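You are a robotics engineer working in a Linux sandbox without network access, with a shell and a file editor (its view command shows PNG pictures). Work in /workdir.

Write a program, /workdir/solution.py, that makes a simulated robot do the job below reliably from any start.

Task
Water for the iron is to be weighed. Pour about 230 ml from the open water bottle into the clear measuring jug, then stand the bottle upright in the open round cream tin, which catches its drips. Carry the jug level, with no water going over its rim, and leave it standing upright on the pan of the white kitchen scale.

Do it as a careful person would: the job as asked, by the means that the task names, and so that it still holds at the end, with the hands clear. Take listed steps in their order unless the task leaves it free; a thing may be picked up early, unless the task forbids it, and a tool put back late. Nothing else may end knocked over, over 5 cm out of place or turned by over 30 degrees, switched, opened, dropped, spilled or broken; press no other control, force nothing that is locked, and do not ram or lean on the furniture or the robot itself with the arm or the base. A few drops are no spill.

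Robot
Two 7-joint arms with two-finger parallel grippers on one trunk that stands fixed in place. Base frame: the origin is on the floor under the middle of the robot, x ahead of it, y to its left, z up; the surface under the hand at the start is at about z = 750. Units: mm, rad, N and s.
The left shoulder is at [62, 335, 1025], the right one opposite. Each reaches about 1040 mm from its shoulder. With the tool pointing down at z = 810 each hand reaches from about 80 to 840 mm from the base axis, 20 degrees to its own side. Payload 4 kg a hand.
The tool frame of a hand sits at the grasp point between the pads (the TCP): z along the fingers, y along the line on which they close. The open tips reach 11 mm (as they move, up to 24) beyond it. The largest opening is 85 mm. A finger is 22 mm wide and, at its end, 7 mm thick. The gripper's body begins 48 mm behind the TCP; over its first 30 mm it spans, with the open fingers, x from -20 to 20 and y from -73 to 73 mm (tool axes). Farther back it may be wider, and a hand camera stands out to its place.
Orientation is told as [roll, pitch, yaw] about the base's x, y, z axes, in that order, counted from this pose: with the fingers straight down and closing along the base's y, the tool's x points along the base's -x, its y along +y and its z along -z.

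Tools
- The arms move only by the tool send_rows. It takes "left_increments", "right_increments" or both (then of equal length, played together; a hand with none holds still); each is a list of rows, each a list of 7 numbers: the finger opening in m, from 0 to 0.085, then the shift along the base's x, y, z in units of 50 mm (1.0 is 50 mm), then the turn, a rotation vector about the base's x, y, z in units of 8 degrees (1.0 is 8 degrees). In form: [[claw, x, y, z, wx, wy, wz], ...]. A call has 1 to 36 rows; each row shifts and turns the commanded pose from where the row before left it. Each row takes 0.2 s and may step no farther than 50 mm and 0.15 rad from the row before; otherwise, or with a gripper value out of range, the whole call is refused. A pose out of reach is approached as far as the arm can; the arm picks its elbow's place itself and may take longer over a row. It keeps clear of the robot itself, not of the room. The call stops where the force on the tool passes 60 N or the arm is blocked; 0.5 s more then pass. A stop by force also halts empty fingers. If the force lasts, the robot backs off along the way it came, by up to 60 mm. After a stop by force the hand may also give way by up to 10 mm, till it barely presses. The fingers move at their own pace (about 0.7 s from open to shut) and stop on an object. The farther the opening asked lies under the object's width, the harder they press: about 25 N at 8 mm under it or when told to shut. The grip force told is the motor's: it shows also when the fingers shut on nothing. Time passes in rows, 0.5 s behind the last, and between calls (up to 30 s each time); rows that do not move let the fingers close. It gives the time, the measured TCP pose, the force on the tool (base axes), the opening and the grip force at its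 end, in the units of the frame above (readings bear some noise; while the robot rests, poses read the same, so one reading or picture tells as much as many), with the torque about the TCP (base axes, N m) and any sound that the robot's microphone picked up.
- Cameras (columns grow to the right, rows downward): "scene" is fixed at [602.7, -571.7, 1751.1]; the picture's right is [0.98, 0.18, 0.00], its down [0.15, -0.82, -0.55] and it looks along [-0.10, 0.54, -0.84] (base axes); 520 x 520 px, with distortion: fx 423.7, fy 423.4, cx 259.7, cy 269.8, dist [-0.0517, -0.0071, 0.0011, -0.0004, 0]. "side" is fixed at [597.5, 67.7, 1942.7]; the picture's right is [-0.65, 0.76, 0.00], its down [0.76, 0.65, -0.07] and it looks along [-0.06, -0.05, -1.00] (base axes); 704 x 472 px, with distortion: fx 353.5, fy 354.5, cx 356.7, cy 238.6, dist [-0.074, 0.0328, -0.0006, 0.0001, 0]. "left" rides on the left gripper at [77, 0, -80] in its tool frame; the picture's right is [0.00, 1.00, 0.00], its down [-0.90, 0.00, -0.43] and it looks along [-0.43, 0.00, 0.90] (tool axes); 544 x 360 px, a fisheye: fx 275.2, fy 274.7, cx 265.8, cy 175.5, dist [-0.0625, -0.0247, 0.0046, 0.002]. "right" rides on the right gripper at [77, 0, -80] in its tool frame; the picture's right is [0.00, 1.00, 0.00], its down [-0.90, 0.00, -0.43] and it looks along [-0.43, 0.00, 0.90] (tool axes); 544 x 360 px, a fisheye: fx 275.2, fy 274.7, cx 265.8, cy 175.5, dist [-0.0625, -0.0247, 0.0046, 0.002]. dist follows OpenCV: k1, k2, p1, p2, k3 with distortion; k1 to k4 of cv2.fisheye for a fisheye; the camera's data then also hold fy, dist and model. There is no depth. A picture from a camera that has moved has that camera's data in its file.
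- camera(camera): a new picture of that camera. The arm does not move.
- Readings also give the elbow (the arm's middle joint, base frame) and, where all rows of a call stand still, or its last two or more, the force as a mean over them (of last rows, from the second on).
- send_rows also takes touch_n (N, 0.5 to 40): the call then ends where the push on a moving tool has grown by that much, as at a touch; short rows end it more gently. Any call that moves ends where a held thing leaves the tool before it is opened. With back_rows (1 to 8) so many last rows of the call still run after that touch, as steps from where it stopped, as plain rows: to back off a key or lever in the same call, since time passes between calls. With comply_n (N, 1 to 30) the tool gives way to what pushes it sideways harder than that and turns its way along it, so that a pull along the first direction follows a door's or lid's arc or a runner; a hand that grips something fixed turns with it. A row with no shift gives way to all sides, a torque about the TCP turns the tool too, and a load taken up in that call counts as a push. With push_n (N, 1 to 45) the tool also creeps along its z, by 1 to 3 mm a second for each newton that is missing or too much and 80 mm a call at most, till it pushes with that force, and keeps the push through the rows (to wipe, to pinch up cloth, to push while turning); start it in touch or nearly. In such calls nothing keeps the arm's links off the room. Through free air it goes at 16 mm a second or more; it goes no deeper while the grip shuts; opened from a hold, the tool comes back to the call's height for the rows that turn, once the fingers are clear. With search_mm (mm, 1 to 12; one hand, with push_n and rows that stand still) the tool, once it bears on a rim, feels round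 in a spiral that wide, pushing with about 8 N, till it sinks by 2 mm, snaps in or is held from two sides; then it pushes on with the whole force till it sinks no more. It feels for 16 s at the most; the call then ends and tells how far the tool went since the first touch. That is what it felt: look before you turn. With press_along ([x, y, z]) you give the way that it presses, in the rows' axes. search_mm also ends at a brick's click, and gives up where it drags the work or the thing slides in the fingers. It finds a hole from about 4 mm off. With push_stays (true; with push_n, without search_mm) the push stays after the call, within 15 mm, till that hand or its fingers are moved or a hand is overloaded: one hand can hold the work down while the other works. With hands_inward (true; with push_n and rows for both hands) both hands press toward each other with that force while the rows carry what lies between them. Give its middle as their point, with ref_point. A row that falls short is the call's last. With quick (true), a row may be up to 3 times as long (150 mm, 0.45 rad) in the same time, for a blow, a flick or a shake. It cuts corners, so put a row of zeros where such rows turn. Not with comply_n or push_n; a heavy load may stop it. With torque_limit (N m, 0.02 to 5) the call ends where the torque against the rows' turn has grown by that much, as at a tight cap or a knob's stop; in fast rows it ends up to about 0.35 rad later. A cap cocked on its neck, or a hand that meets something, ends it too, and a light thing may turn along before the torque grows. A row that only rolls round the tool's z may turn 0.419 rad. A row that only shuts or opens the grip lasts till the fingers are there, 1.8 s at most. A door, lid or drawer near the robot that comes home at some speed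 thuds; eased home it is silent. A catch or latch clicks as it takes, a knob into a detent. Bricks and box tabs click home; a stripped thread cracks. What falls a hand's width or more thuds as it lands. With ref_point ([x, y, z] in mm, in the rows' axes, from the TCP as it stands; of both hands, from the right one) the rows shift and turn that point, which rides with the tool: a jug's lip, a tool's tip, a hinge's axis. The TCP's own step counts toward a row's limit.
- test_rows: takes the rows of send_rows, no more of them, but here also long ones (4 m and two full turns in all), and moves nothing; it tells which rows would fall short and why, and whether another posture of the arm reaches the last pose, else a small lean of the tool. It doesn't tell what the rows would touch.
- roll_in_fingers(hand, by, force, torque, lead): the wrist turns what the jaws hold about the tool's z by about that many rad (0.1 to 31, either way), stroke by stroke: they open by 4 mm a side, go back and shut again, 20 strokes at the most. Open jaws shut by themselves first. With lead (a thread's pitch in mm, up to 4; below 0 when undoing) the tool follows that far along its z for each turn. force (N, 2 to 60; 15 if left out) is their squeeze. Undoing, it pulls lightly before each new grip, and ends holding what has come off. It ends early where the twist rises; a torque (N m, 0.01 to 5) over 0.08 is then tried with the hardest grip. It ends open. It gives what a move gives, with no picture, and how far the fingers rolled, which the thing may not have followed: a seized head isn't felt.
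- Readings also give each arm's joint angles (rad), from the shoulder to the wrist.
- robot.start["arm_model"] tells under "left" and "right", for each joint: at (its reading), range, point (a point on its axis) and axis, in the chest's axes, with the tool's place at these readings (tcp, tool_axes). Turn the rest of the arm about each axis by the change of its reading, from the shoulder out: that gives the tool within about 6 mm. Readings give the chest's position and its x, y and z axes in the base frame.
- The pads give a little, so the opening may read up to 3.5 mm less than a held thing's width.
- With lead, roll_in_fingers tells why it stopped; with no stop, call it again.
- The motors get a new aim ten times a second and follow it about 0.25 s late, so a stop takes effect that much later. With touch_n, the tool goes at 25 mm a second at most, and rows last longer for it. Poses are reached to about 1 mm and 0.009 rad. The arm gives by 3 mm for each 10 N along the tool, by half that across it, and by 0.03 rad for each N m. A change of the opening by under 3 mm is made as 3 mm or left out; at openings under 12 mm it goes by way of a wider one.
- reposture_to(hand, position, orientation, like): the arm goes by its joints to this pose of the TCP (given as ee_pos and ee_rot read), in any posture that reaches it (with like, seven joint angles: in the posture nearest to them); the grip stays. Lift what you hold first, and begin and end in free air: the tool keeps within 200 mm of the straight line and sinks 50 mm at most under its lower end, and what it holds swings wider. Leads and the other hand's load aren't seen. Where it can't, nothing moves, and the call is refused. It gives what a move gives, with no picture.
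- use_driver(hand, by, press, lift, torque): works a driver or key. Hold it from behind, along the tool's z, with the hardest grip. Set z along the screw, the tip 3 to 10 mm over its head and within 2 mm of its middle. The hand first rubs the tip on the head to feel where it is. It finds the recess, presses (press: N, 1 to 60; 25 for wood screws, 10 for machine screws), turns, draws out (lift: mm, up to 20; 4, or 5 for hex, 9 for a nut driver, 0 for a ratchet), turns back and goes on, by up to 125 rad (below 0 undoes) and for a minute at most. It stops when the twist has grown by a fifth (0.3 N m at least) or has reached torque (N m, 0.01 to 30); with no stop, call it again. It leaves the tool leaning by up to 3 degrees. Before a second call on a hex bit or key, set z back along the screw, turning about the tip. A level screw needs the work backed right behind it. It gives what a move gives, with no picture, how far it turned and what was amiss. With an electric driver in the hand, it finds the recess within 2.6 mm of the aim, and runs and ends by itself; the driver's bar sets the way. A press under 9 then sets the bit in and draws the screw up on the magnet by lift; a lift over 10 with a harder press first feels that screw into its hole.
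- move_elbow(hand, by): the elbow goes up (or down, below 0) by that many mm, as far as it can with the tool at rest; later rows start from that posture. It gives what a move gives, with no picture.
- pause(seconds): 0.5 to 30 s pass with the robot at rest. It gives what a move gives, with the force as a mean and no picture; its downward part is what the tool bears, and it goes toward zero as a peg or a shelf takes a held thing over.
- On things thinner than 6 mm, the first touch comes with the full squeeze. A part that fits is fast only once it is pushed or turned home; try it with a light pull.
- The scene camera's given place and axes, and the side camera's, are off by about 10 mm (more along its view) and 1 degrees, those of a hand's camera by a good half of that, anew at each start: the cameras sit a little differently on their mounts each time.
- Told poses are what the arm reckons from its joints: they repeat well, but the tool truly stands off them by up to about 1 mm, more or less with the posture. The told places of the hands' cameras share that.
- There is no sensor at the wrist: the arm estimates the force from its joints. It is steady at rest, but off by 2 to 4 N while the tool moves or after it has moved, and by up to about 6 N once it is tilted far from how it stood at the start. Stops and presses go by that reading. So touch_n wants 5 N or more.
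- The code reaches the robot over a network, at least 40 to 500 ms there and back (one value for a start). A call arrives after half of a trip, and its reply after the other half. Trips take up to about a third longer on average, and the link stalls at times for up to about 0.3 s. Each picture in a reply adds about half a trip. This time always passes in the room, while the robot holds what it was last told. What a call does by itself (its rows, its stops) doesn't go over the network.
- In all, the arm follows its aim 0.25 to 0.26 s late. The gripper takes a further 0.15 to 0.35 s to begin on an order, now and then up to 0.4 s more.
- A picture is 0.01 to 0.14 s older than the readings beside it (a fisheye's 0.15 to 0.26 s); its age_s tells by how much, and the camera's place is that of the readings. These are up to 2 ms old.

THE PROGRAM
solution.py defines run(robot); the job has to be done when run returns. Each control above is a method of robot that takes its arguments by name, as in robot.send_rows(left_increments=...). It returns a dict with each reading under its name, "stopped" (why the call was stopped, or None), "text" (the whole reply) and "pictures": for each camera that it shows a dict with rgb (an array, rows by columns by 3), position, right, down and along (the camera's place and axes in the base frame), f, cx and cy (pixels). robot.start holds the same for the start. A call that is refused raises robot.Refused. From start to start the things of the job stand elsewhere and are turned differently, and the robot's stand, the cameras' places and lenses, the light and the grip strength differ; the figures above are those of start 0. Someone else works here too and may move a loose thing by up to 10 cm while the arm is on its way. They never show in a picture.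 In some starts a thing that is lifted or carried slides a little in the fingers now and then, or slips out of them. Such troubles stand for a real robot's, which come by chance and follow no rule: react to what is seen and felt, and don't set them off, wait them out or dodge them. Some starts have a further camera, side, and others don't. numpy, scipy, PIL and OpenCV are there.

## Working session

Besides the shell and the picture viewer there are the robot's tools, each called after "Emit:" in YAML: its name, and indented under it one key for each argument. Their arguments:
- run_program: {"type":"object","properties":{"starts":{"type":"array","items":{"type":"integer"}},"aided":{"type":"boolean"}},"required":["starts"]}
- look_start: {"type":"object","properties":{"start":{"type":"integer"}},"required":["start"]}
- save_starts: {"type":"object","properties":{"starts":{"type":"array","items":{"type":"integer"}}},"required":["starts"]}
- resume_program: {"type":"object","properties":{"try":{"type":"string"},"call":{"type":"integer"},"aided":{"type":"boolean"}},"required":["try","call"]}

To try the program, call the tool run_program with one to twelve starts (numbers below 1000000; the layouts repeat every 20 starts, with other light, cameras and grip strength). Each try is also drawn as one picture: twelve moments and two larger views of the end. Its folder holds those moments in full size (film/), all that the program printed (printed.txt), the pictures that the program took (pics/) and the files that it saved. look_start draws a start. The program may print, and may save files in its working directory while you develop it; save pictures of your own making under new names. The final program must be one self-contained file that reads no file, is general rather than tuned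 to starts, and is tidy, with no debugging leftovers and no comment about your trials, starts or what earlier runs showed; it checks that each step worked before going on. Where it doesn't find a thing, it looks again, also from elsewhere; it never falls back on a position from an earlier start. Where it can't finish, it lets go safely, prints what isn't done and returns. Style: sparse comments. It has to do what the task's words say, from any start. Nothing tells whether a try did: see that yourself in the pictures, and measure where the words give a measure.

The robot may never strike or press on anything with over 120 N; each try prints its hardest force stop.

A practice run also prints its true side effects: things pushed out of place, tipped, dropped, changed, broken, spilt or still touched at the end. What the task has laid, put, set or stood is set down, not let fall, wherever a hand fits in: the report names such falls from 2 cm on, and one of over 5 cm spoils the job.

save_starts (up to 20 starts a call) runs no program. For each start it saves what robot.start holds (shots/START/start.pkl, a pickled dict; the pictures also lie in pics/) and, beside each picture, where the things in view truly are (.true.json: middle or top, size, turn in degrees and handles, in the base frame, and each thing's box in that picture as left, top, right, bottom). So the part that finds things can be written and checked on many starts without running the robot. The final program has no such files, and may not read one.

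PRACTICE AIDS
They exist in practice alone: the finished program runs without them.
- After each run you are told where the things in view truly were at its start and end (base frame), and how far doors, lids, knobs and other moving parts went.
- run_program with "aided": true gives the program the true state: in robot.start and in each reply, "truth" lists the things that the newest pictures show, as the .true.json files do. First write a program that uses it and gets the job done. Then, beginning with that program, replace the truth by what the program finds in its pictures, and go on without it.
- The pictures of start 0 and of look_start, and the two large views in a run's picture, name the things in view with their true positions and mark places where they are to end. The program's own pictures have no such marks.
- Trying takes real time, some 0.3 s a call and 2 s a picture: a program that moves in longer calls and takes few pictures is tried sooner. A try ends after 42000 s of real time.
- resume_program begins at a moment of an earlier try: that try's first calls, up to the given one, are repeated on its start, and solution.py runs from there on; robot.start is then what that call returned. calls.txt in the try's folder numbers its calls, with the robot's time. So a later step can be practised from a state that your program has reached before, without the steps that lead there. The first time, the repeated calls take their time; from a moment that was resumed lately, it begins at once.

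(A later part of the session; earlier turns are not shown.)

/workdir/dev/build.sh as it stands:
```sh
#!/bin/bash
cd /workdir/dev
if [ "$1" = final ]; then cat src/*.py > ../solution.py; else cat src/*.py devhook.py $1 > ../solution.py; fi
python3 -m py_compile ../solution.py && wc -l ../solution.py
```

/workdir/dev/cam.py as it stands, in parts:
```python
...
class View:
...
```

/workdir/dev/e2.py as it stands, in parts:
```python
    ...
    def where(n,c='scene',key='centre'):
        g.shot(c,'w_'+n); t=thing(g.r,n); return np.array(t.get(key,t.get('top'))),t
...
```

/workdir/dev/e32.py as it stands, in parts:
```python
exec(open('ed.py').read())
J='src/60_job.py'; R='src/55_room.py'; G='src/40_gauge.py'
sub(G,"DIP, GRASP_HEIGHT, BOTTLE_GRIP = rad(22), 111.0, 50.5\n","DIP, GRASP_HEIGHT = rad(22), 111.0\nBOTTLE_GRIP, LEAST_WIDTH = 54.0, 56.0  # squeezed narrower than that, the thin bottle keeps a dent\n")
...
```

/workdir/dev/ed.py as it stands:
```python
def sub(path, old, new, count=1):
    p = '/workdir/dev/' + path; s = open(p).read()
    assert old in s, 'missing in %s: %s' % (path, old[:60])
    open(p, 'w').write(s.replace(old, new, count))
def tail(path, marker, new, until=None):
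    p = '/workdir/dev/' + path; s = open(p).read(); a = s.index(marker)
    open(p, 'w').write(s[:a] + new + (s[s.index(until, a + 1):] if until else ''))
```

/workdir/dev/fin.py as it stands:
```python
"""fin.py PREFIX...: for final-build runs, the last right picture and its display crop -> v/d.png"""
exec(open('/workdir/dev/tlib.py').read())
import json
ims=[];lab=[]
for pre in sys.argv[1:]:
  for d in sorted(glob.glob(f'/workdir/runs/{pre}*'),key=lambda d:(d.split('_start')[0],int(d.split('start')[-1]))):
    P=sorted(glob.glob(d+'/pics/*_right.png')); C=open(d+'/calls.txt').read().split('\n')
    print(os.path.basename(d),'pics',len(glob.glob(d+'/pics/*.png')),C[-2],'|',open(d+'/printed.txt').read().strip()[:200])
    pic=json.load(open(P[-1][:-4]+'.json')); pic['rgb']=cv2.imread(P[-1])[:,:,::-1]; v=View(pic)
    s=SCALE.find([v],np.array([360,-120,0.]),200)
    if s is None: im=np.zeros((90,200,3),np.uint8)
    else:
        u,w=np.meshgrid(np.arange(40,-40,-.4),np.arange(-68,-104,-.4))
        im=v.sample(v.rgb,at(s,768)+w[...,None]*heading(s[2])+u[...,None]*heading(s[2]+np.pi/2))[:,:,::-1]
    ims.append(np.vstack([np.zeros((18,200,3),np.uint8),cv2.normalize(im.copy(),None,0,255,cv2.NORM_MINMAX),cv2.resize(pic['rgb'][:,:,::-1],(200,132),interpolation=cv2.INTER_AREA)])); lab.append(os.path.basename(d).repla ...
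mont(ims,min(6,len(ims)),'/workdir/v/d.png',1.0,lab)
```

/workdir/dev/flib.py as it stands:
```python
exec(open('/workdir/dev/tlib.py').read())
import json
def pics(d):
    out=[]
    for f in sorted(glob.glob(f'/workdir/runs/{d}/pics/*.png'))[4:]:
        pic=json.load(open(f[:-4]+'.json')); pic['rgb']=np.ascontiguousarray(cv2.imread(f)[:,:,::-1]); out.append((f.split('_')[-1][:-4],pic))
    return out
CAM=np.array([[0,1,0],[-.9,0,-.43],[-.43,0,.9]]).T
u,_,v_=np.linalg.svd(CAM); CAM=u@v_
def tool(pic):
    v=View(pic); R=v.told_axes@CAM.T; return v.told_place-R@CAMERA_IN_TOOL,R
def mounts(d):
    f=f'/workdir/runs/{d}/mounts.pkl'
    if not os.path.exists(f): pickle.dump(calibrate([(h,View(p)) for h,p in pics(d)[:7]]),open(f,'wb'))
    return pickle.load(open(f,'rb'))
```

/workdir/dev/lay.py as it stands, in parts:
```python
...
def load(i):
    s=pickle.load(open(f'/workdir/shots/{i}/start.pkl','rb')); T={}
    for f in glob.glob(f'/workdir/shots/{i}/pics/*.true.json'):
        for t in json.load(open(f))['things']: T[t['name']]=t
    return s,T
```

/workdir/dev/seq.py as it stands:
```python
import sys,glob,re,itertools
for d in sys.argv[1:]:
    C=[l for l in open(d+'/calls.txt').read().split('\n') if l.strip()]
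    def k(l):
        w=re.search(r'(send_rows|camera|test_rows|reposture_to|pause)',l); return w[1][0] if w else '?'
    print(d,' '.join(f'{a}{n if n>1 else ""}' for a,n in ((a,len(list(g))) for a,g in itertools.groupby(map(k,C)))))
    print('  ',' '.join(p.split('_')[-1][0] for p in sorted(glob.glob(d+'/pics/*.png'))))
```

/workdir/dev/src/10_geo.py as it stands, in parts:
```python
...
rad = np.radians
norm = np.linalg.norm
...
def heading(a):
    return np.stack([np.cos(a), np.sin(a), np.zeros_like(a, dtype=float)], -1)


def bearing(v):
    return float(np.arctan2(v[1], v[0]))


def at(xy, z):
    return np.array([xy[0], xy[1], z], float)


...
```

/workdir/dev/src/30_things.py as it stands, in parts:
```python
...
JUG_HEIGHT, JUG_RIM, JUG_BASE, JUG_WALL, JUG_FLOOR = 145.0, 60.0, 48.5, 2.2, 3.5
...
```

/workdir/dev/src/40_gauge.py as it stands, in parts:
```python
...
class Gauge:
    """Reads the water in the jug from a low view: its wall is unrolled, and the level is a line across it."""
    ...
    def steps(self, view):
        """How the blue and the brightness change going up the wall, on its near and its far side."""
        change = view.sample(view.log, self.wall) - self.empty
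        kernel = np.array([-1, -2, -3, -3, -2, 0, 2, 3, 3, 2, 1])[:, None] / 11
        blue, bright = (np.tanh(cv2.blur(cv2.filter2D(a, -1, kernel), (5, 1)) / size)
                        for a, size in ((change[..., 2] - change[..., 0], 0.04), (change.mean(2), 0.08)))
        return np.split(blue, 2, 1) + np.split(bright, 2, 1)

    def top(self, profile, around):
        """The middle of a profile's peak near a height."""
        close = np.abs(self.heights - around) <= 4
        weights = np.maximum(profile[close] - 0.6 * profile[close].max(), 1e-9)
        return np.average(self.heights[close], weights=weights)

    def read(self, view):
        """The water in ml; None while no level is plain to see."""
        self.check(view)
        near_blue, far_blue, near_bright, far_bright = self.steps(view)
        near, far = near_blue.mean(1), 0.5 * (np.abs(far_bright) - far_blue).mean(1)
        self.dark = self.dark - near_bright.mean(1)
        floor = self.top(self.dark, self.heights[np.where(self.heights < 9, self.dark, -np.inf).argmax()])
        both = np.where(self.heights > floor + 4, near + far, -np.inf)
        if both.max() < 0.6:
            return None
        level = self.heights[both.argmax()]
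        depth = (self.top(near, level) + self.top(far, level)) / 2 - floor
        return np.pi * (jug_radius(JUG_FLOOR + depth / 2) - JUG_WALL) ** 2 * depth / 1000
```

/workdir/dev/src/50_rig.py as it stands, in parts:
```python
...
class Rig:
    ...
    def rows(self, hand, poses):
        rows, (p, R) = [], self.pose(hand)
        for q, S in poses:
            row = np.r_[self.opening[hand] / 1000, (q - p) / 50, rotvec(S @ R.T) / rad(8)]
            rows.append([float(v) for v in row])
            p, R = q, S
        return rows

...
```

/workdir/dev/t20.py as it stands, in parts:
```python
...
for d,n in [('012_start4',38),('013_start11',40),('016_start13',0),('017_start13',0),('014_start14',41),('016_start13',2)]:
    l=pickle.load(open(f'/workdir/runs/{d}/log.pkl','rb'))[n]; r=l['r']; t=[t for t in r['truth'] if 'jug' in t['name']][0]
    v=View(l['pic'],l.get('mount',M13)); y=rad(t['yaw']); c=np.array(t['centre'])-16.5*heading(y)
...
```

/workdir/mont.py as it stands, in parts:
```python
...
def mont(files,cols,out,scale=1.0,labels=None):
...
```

```bash
cd /workdir/dev; cat > t35.py <<'EOF'
exec(open('flib.py').read())
import re
TR={'033_start700':236,'033_start721':221,'033_start742':232,'033_start764':None,'033_start785':225,'033_start807':228,'033_start828':221,'033_start849':232,'033_start875':211,'033_start896':227,'033_start918':231,'033_start931':233}
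def series(d):
    P=pics(d); M=mounts(d)
    R=[(i,p) for i,(h,p) in enumerate(P) if h=='right' and i>6]
    low=[(i,p) for i,p in R if tool(p)[0][2]<900 and abs(tool(p)[1][2,2]+np.cos(rad(32)))<0.03]
    last=low[-1][1]
    low=[(i,p) for i,p in low if norm(np.array(p['position'])-last['position'])<2]
    p,Rm=tool(last); a=bearing(Rm[:,2]); place=at(p+140*heading(a),0)
    return [View(p,M['right']) for i,p in low],place,[P[i-1] for i,_ in low]
if __name__=='__main__':
  for d in sys.argv[1:] or TR:
    V,place,_=series(d)
    g=Gauge(V[0],place,True); o=[]
    for v in V[2:]:
        r=g.read(v)
        nb,fb,nbr,fbr=g.steps(v); near,far=nb.mean(1),0.5*(np.abs(fbr)-fb).mean(1)
        floor=g.top(g.dark,g.heights[np.where(g.heights<9,g.dark,-np.inf).argmax()])
        both=np.where(g.heights>floor+4,near+far,-np.inf); lv=g.heights[both.argmax()]
        o.append('%.0f'%(r or -1))
    print(d,' '.join(o),'| floor %.1f near %.1f far %.1f'%(floor,g.top(near,lv),g.top(far,lv)),'dplace',(g.place-place)[:2],'true',TR.get(d))
EOF
python3 t35.py
```

```text
033_start700 -1 102 145 225 230 236 239 | floor 0.5 near 31.6 far 35.5 dplace [-0.4  2.1] true 236
033_start721 -1 109 172 214 226 229 230 | floor -0.2 near 29.9 far 33.6 dplace [ 1.1 -0.4] true 221
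033_start742 37 97 151 206 214 215 226 232 234 236 237 | floor 6.0 near 36.9 far 40.8 dplace [ 2. -4.] true 232
033_start764 -1 107 161 213 234 233 235 | floor 0.5 near 32.1 far 34.1 dplace [-0.4  2.7] true None
033_start785 -1 89 153 209 224 224 234 | floor -0.0 near 30.6 far 34.3 dplace [-1.5  0.2] true 225
033_start807 -1 88 145 217 226 230 238 | floor 1.0 near 33.0 far 35.0 dplace [-1.2  2. ] true 228
033_start828 -1 92 153 205 212 218 217 | floor 5.5 near 35.0 far 36.5 dplace [ 0.9 -1.4] true 221
033_start849 -1 109 -1 -1 -1 241 -1 | floor 0.2 near 31.4 far 34.9 dplace [ 2.5 -0.6] true 232
033_start875 56 116 174 213 -1 226 225 | floor -1.2 near 28.1 far 32.2 dplace [0.4 3.9] true 211
033_start896 -1 87 153 212 217 223 228 | floor 5.7 near 36.8 far 38.0 dplace [ 1.4 -4.6] true 227
033_start918 44 95 133 206 218 222 220 | floor 6.7 near 37.6 far 37.2 dplace [-2.1 -2.9] true 231
033_start931 41 93 152 206 217 219 222 233 236 237 238 | floor 0.4 near 31.3 far 35.6 dplace [-3.6 -0.3] true 233
```

```bash
cd /workdir/dev; sed -e 's/,cv2.resize(pic\[.rgb.\]\[:,:,::-1\],(200,132),interpolation=cv2.INTER_AREA)//' -e 's/min(6,len(ims))/min(8,len(ims))/' fin.py > fin2.py; python3 fin2.py 023 024 026 > /dev/null; cat tg.py
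```

```text
"""gauge data loader"""
exec(open('/workdir/dev/tlib.py').read())
import json
TRUE=json.load(open('/workdir/dev/true_ml.json'))
def series(d):
    L=pickle.load(open(d+'/log.pkl','rb'))
    S=[l for l in L if l['cam']=='right' and l['tag'].split()[-1].split('<')[0] in ('pour','fill','measure') and l['tilt']>=47]
    return [(l['tilt'],View(l['pic'],l['mount'])) for l in S],S[0]['places']['jug'],truth(L[:L.index(S[0])+1]).get('jug') if S else None
```

View /workdir/v/d.png

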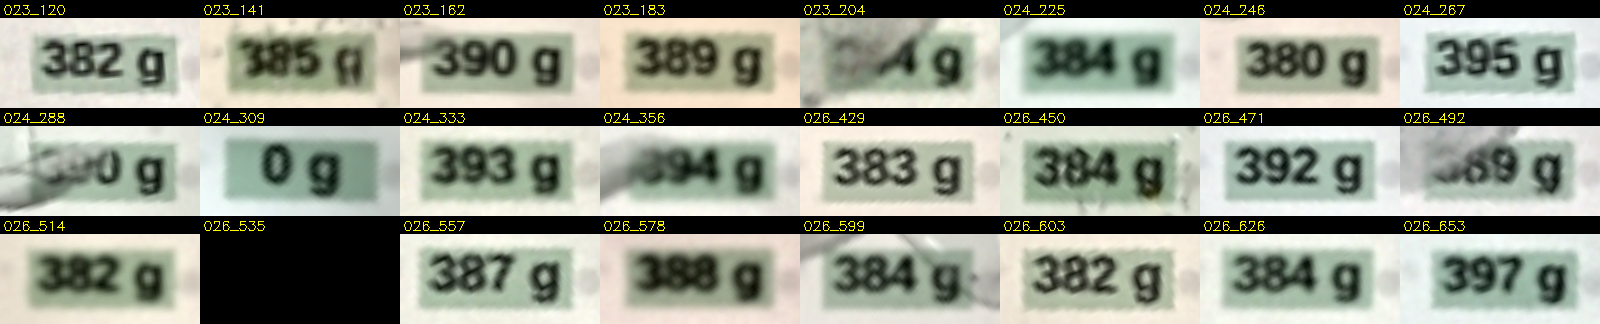

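```bash
cd /workdir/dev; cat > t36.py <<'EOF'
__name__='x'
exec(open('t35.py').read())
T=json.load(open('true_ml.json'))
T.update({k:v for k,v in TR.items() if v})
T.update({k.replace('_','_start'):v-160 for k,v in {'023_120':382,'023_141':385,'023_162':390,'023_183':389,'024_225':384,'024_246':380,'024_267':395,'024_333':393,'024_356':394,'026_429':383,'026_450':384,'026_471':392,'026_492':389,'026_514':382,'026_557':387,'026_578':388,'026_599':384,'026_603':382,'026_626':384,'026_653':397,'032_6':389,'032_11':387,'032_13':384,'032_16':389,'032_535':382,'032_578':403}.items()})
json.dump(T,open('true_ml.json','w'))
def dev_series(d):
    L=pickle.load(open(f'/workdir/runs/{d}/log.pkl','rb'))
    S=[l for l in L if l['cam']=='right' and l['tag'].split()[-1].split('<')[0] in ('pour','fill','measure') and l['tilt']>=47]
    S=[l for l in S if norm(np.array(l['pic']['position'])-S[-1]['pic']['position'])<2]
    return [View(l['pic'],l['mount']) for l in S],S[0]['places']['jug'],None
D={}
for d in T:
    try:
        V,place,_=dev_series(d) if os.path.exists(f'/workdir/runs/{d}/log.pkl') else series(d)
        g=Gauge(V[0],place,True); rows=[]
        for v in V[2:]:
            r=g.read(v)
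            nb,fb,nbr,fbr=g.steps(v); near,far=nb.mean(1),0.5*(np.abs(fbr)-fb).mean(1)
            floor=g.top(g.dark,g.heights[np.where(g.heights<9,g.dark,-np.inf).argmax()])
            both=np.where(g.heights>floor+4,near+far,-np.inf); lv=g.heights[both.argmax()]
            rows.append((r or np.nan,floor,g.top(near,lv),g.top(far,lv),both.max(),near[both.argmax()],far[both.argmax()]))
        D[d]=(np.array(rows),T[d],g.place,V[0].place)
    except Exception as e: print(d,repr(e))
pickle.dump(D,open('gauge_rows.pkl','wb'))
EOF
time python3 t36.py; cat > t37.py <<'EOF'
import pickle,numpy as np
np.set_printoptions(precision=2,suppress=True,linewidth=160)
D=pickle.load(open('gauge_rows.pkl','rb'))
X=[];y=[];N=[]
for d,(r,t,pl,cam) in D.items():
    last=r[-3:]; m=np.median(last,0); X.append(m[1:4]); y.append(t); N.append(d)
    print(d,t,'read',np.round(last[:,0]),'f n-f far-f',np.round([m[1],m[2]-m[1],m[3]-m[1]],1),'str',m[4:])
X=np.array(X);y=np.array(y,float)
def ml(depth): return np.pi*(48.5+11.5*(3.5+depth/2)/145-2.2)**2*depth/1000
for w in (0,.3,.5,.6,.7,.8,.9,1):
    e=ml(w*X[:,1]+(1-w)*X[:,2]-X[:,0])-y; print(w,'mean %.1f sd %.1f range'%(e.mean(),e.std()),np.round([e.min()-e.mean(),e.max()-e.mean()],1))
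A=np.c_[X,np.ones(len(y))]; c=np.linalg.lstsq(A,y,rcond=None)[0]; print(c,(A@c-y).std())
EOF
python3 t37.py
```

```text
010_start1 233 read [165. 202. 232.] f n-f far-f [ 0.7 26.7 29.8] str [1.02 0.52 0.5 ]
010_start3 242 read [214. 222. 240.] f n-f far-f [ 0.2 29.5 32.2] str [0.97 0.53 0.44]
012_start0 236 read [241. 243. 241.] f n-f far-f [ 0.8 31.7 35.4] str [0.83 0.82 0.01]
012_start2 248 read [247. 246. 248.] f n-f far-f [ 0.6 33.3 35.3] str [1.31 0.67 0.64]
012_start4 245 read [236. 238. 248.] f n-f far-f [ 0.2 32.  33.9] str [1.3  0.69 0.58]
012_start5 242 read [237. 242. 245.] f n-f far-f [ 0.  32.4 34.7] str [1.04 0.62 0.42]
012_start7 235 read [242. 247. 240.] f n-f far-f [ 1.6 32.4 34.9] str [0.96 0.64 0.39]
013_start8 241 read [241. 241. 244.] f n-f far-f [ 4.5 31.7 35.2] str [0.96 0.43 0.53]
013_start9 230 read [230. 232. 204.] f n-f far-f [ 3.7 31.1 32.9] str [0.78 0.37 0.48]
013_start10 241 read [246. 249. 251.] f n-f far-f [ 1.  32.5 36.5] str [0.85 0.82 0.03]
013_start11 248 read [245. 248. 249.] f n-f far-f [ 0.2 32.5 36.1] str [0.97 0.55 0.41]
013_start12 222 read [230. 232. 232.] f n-f far-f [ 0.4 30.9 33.4] str [1.23 0.73 0.52]
014_start6 241 read [239. 240. 240.] f n-f far-f [ 6.  32.  34.6] str [1.41 0.57 0.83]
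014_start13 247 read [240. 242. 244.] f n-f far-f [ 5.3 31.9 35.3] str [1.01 0.61 0.4 ]
014_start14 240 read [237. 237. 239.] f n-f far-f [ 5.5 31.1 34.8] str [0.87 0.54 0.36]
014_start15 223 read [222. 228. 234.] f n-f far-f [-0.5 30.3 33. ] str [0.92 0.15 0.77]
014_start16 226 read [234. 235. 233.] f n-f far-f [-0.8 30.9 34.1] str [0.94 0.55 0.4 ]
014_start17 239 read [233. 237. 237.] f n-f far-f [ 0.7 31.4 34.1] str [0.99 0.54 0.46]
014_start18 231 read [229. 232. 233.] f n-f far-f [ 1.3 30.7 33.4] str [0.79 0.31 0.48]
014_start19 228 read [222. 230. 228.] f n-f far-f [ 0.3 30.3 32.7] str [1.21 0.63 0.58]
033_start700 236 read [230. 236. 239.] f n-f far-f [ 0.5 31.1 34.6] str [0.74 0.72 0.02]
033_start721 221 read [226. 229. 230.] f n-f far-f [-0.1 29.8 33.7] str [0.85 0.72 0.13]
033_start742 232 read [234. 236. 237.] f n-f far-f [ 6.  30.8 34.6] str [1.04 0.59 0.45]
033_start785 225 read [224. 224. 234.] f n-f far-f [ 0.2 30.3 32.3] str [1.09 0.55 0.55]
033_start807 228 read [226. 230. 238.] f n-f far-f [ 1.  30.9 33.1] str [1.25 0.73 0.52]
033_start828 221 read [212. 218. 217.] f n-f far-f [ 5.5 29.5 30.7] str [1.35 0.69 0.67]
033_start849 232 read [ nan 241.  nan] f n-f far-f [ 0.2 31.2 34.7] str [0.54 0.   0.56]
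033_start875 211 read [ nan 226. 225.] f n-f far-f [-1.2 29.6 33.4] str [0.71 0.49 0.17]
033_start896 227 read [217. 223. 228.] f n-f far-f [ 5.7 30.1 31.9] str [1.09 0.48 0.6 ]
033_start918 231 read [218. 222. 220.] f n-f far-f [ 6.7 30.7 30.5] str [1.09 0.63 0.53]
033_start931 233 read [236. 237. 238.] f n-f far-f [ 0.4 30.8 35. ] str [0.99 0.63 0.4 ]
023_start120 222 read [225. 227. 230.] f n-f far-f [ 1.2 29.7 33.1] str [0.87 0.69 0.18]
023_start141 225 read [219. 225. 228.] f n-f far-f [-0.  29.4 33.2] str [0.79 0.64 0.13]
023_start162 230 read [240. 241. 242.] f n-f far-f [ 0.3 31.6 35.2] str [0.79 0.69 0.1 ]
023_start183 229 read [217. 226. 229.] f n-f far-f [ 5.5 30.  33.1] str [1.06 0.69 0.47]
024_start225 224 read [226. 222. 226.] f n-f far-f [ 1.  29.8 32.8] str [0.88 0.53 0.35]
024_start246 220 read [218. 228. 231.] f n-f far-f [ 0.6 29.4 34. ] str [0.85 0.31 0.58]
024_start267 235 read [237. 240. 245.] f n-f far-f [ 0.8 31.4 35. ] str [0.92 0.76 0.16]
024_start333 233 read [218. 220. 224.] f n-f far-f [ 5.7 30.5 30.8] str [1.16 0.55 0.61]
024_start356 234 read [246. 251. 250.] f n-f far-f [-1.4 32.7 36.4] str [ 0.74  0.76 -0.04]
026_start429 223 read [253. 240. 242.] f n-f far-f [-0.  31.5 35.1] str [0.75 0.02 0.73]
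026_start450 224 read [239. 217. 221.] f n-f far-f [-1.6 31.5 30.1] str [0.67 0.66 0.01]
026_start471 232 read [231. 233. 233.] f n-f far-f [ 5.2 30.5 34.1] str [1.24 0.77 0.47]
026_start492 229 read [226. 227. 231.] f n-f far-f [ 0.2 31.1 32.2] str [1.3  0.69 0.59]
026_start514 222 read [224. 224. 234.] f n-f far-f [ 0.6 29.7 32.6] str [0.85 0.35 0.45]
026_start557 227 read [234. 235. 240.] f n-f far-f [ 0.5 30.6 34.6] str [0.76 0.71 0.06]
026_start578 228 read [219. 221. 225.] f n-f far-f [ 1.  29.8 31.8] str [1.15 0.66 0.5 ]
026_start599 224 read [222. 224. 233.] f n-f far-f [ 0.8 30.1 32.4] str [1.05 0.57 0.55]
026_start603 222 read [224. 231. 232.] f n-f far-f [ 0.2 29.9 33.3] str [0.95 0.59 0.36]
026_start626 224 read [217. 226. 229.] f n-f far-f [ 0.3 29.4 33.6] str [0.75 0.61 0.08]
026_start653 237 read [230. 230. 233.] f n-f far-f [ 2.3 31.3 33. ] str [1.28 0.69 0.57]
032_start6 229 read [216. 221. 224.] f n-f far-f [ 0.9 29.4 32.7] str [0.94 0.41 0.53]
032_start11 227 read [222. 227. 228.] f n-f far-f [ 0.7 30.9 32.3] str [1.29 0.6  0.69]
032_start13 224 read [221. 231. 232.] f n-f far-f [ 1.1 30.  34.2] str [0.88 0.41 0.46]
032_start16 229 read [235. 234. 232.] f n-f far-f [ 0.7 30.8 34. ] str [1.07 0.56 0.49]
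032_start535 222 read [ nan 237. 235.] f n-f far-f [ 1.7 30.8 34.6] str [0.63 0.15 0.48]
032_start578 243 read [240. 242. 243.] f n-f far-f [ 4.4 31.6 35.5] str [0.99 0.49 0.49]
0 mean 11.8 sd 10.8 range [-31.2  19. ]
0.3 mean 5.2 sd 9.0 range [-31.6  17.3]
0.5 mean 0.9 sd 8.0 range [-31.9  16.3]
0.6 mean -1.3 sd 7.7 range [-32.   15.7]
0.7 mean -3.5 sd 7.4 range [-32.2  15.2]
0.8 mean -5.6 sd 7.2 range [-32.3  14.7]
0.9 mean -7.8 sd 7.1 range [-32.4  14.1]
1 mean -10.0 sd 7.1 range [-32.5  13.6]
[-3.55  3.92  0.61 88.14] 5.969948313706942
real	0m27.216s
user	0m24.364s
sys	0m1.097s
```

```bash
cd /workdir/dev; cat > t38.py <<'EOF'
import pickle,numpy as np
np.set_printoptions(precision=2,suppress=True,linewidth=160)
D=pickle.load(open('gauge_rows.pkl','rb'))
D={k:v for k,v in D.items() if not k.startswith('010')}
def ml(depth): return np.pi*(48.5+11.5*(3.5+depth/2)/145-2.2)**2*depth/1000
def ev(f,name):
    e=[]
    for d,(r,t,pl,cam) in D.items():
        r=r[-3:]; v=f(*r.T[1:]); ok=r[:,4]>=.6
        e.append(np.median(v[ok])-t)
    e=np.array(e); o=np.argsort(e); N=list(D)
    print(name,'mean %.1f sd %.1f'%(e.mean(),e.std()),[(N[i][4:].replace('start',''),round(e[i]-e.mean())) for i in [*o[:3],*o[-3:]]])
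for w in (.5,.7,.85,1): ev(lambda f,n,a,b,sn,sa: ml(w*n+(1-w)*a-f),'w%.2f'%w)
for w in (.5,.7,.85):
  for k in (.05,.1,.15,.2): ev(lambda f,n,a,b,sn,sa: ml(w*n+(1-w)*a-f+k*(f-2)),'w%.2f k%.2f'%(w,k))
for k in (0,.1,.15):
    def g(f,n,a,b,sn,sa):
        w=np.maximum(sn,.01)**1/(np.maximum(sn,.01)+.6*np.maximum(sa,.01)); return ml(w*(n+1.4)+(1-w)*(a-1.6)-f+k*(f-2))
    ev(g,'adaptive k%.2f'%k)
EOF
python3 t38.py
```

```text
w0.50 mean 2.1 sd 6.5 [('333', -15), ('918', -13), ('6', -10), ('875', 12), ('356', 14), ('429', 17)]
w0.70 mean -2.2 sd 5.6 [('333', -12), ('6', -11), ('13', -8), ('535', 11), ('356', 13), ('429', 15)]
w0.85 mean -5.5 sd 5.2 [('6', -11), ('333', -9), ('13', -8), ('535', 10), ('356', 11), ('429', 14)]
w1.00 mean -8.8 sd 5.1 [('6', -10), ('13', -9), ('14', -8), ('356', 10), ('450', 11), ('429', 13)]
w0.50 k0.05 mean 1.9 sd 6.1 [('333', -14), ('918', -11), ('6', -10), ('535', 12), ('356', 13), ('429', 16)]
w0.50 k0.10 mean 1.8 sd 5.8 [('333', -12), ('6', -10), ('4', -10), ('356', 12), ('535', 12), ('429', 15)]
w0.50 k0.15 mean 1.6 sd 5.6 [('333', -11), ('6', -11), ('4', -10), ('356', 11), ('535', 12), ('429', 15)]
w0.50 k0.20 mean 1.5 sd 5.6 [('6', -11), ('4', -11), ('578', -10), ('356', 9), ('535', 12), ('429', 14)]
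w0.70 k0.05 mean -2.4 sd 5.2 [('6', -11), ('333', -10), ('578', -8), ('535', 11), ('356', 11), ('429', 15)]
w0.70 k0.10 mean -2.5 sd 4.9 [('6', -12), ('333', -8), ('578', -8), ('356', 10), ('535', 11), ('429', 14)]
w0.70 k0.15 mean -2.7 sd 4.8 [('6', -12), ('578', -8), ('4', -8), ('356', 9), ('535', 11), ('429', 13)]
w0.70 k0.20 mean -2.8 sd 4.7 [('6', -12), ('4', -9), ('578', -8), ('356', 8), ('535', 11), ('429', 13)]
w0.85 k0.05 mean -5.7 sd 4.8 [('6', -11), ('333', -7), ('13', -7), ('535', 10), ('356', 10), ('429', 14)]
w0.85 k0.10 mean -5.8 sd 4.6 [('6', -12), ('578', -7), ('141', -6), ('356', 9), ('535', 10), ('429', 13)]
w0.85 k0.15 mean -6.0 sd 4.4 [('6', -12), ('578', -7), ('141', -7), ('356', 8), ('535', 10), ('429', 12)]
w0.85 k0.20 mean -6.1 sd 4.4 [('6', -12), ('141', -8), ('578', -7), ('356', 7), ('535', 10), ('429', 12)]
adaptive k0.00 mean 1.2 sd 5.9 [('333', -13), ('6', -10), ('918', -9), ('450', 11), ('535', 13), ('429', 17)]
adaptive k0.10 mean 0.9 sd 5.2 [('6', -10), ('333', -10), ('4', -8), ('450', 9), ('535', 13), ('429', 16)]
adaptive k0.15 mean 0.7 sd 5.0 [('6', -10), ('333', -8), ('4', -8), ('450', 8), ('535', 13), ('429', 15)]
```

```bash
cd /workdir/dev; cat > /tmp/e.py <<'EOF'
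exec(open('ed.py').read())
sub('src/40_gauge.py','''        depth = (self.top(near, level) + self.top(far, level)) / 2 - floor
''','''        # The near line shares the floor line's error of range, so it counts for more.
        depth = 0.85 * (self.top(near, level) - floor) + 0.15 * (self.top(far, level) - JUG_FLOOR) + 1
''')
EOF
python3 /tmp/e.py; python3 t36.py; python3 - <<'EOF'
import pickle,numpy as np
D=pickle.load(open('/workdir/dev/gauge_rows.pkl','rb'))
e=np.array([np.nanmedian(r[-3:,0])-t for d,(r,t,_,_) in D.items() if not d.startswith('010')]); print(len(e),e.mean().round(1),e.std().round(1),e.min().round(1),e.max().round(1))
EOF
for d in $(ls -d /workdir/runs/033_*); do python3 seq.py $d | tail -1 | tr -d ' ' | sed "s|^|$(basename $d) |"; done
```

```text
55 -0.1 4.4 -12.1 12.2
033_start700 lrssrlllrrrllllrllrrrrllrrlrlrlrlrrrrrllrlrrrrrr
033_start721 lrssrlllrrrllllrllrrrrllrrlrlrlrlrrrrrllrlrrrrrr
033_start742 lrssrlllrrrllllrllrrlrlrlrlrrrrlrrrrrllrlrrrrrr
033_start764 lrssrlllrrrllllrllrrrrllrrlrlrlrlrrrrrllrlrrrrrr
033_start785 lrssrlllrrrllllrllrrlrlrlrlrrrrrllrlrrrrrllrr
033_start807 lrssrlllrrrllllrllrrlrlrlrlrrrrrllrlrrrrrr
033_start828 lrssrlllrrrllllrllrrlrlrlrlrrrrrllrlrrrrrr
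033_start849 lrssrlllrrrllllrllrrlrlrlrlrrrrrllrlrrrrrr
033_start875 lrssrlllrrrllllrllrrlrlrlrlrrrrrllrlrrrrrr
033_start896 lrssrlllrrrllllrllrrlrlrlrlrrrrrllrlrrrrrr
033_start918 lrssrlllrrrllllrllrrrrllrrlrlrlrlrrrrrllrlrrrrrr
033_start931 lrssrlllrrrllllrllrrrrllrrlrlrlrlrrrrlrrrrrllrlrrrrrr
```

```bash
cd /workdir/dev; cat > t39.py <<'EOF'
exec(open('flib.py').read())
P=pics('033_start785')[-8:]
mont([p['rgb'][:,:,::-1].copy() for h,p in P],4,'/workdir/v/a.png',0.7,[h for h,p in P])
EOF
python3 t39.py; tail -32 /workdir/runs/033_start785/calls.txt | tr '\n' ';'
```

```text
89 171.0 s send_rows;90 171.1 s camera;91 171.6 s test_rows;92 171.7 s test_rows;93 171.8 s test_rows;94 172.0 s test_rows;95 172.1 s test_rows;96 176.0 s send_rows;97 176.1 s camera;98 178.2 s send_rows;99 178.3 s camera;100 180.3 s send_rows;101 182.8 s send_rows;102 185.0 s send_rows;103 192.1 s send_rows;104 193.9 s send_rows;105 197.1 s send_rows;106 197.2 s camera;107 197.8 s test_rows;108 201.5 s send_rows;109 201.6 s camera;110 201.8 s test_rows;111 203.8 s send_rows;112 203.9 s camera;113 205.4 s send_rows;114 205.6 s camera;115 209.5 s send_rows;116 210.5 s send_rows;117 213.6 s send_rows;118 217.1 s send_rows;119 217.3 s camera;120 218.7 s send_rows;
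```

View /workdir/v/a.png

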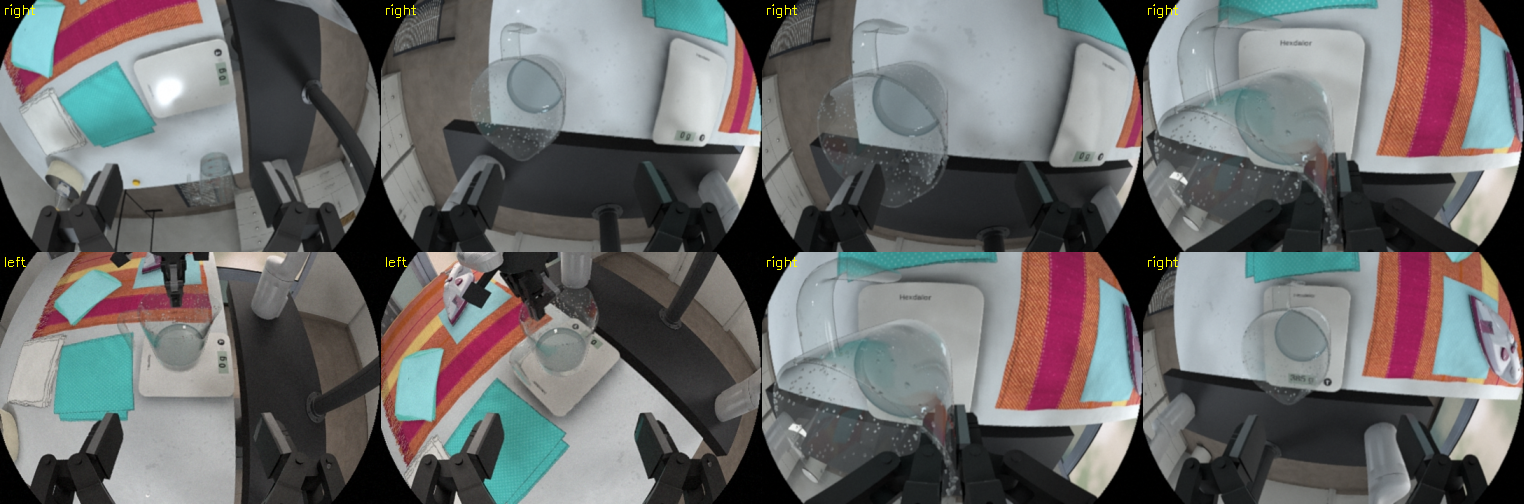

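```bash
cd /workdir/dev; ./build.sh final; cp ../solution.py final_v4.py; diff final_v3.py final_v4.py; awk 'length>120{print FILENAME": "FNR}' ../solution.py
```

```text
1372 ../solution.py
644c644,645
<         depth = (self.top(near, level) + self.top(far, level)) / 2 - floor
---
>         # The near line shares the floor line's error of range, so it counts for more.
>         depth = 0.85 * (self.top(near, level) - floor) + 0.15 * (self.top(far, level) - JUG_FLOOR) + 1
```

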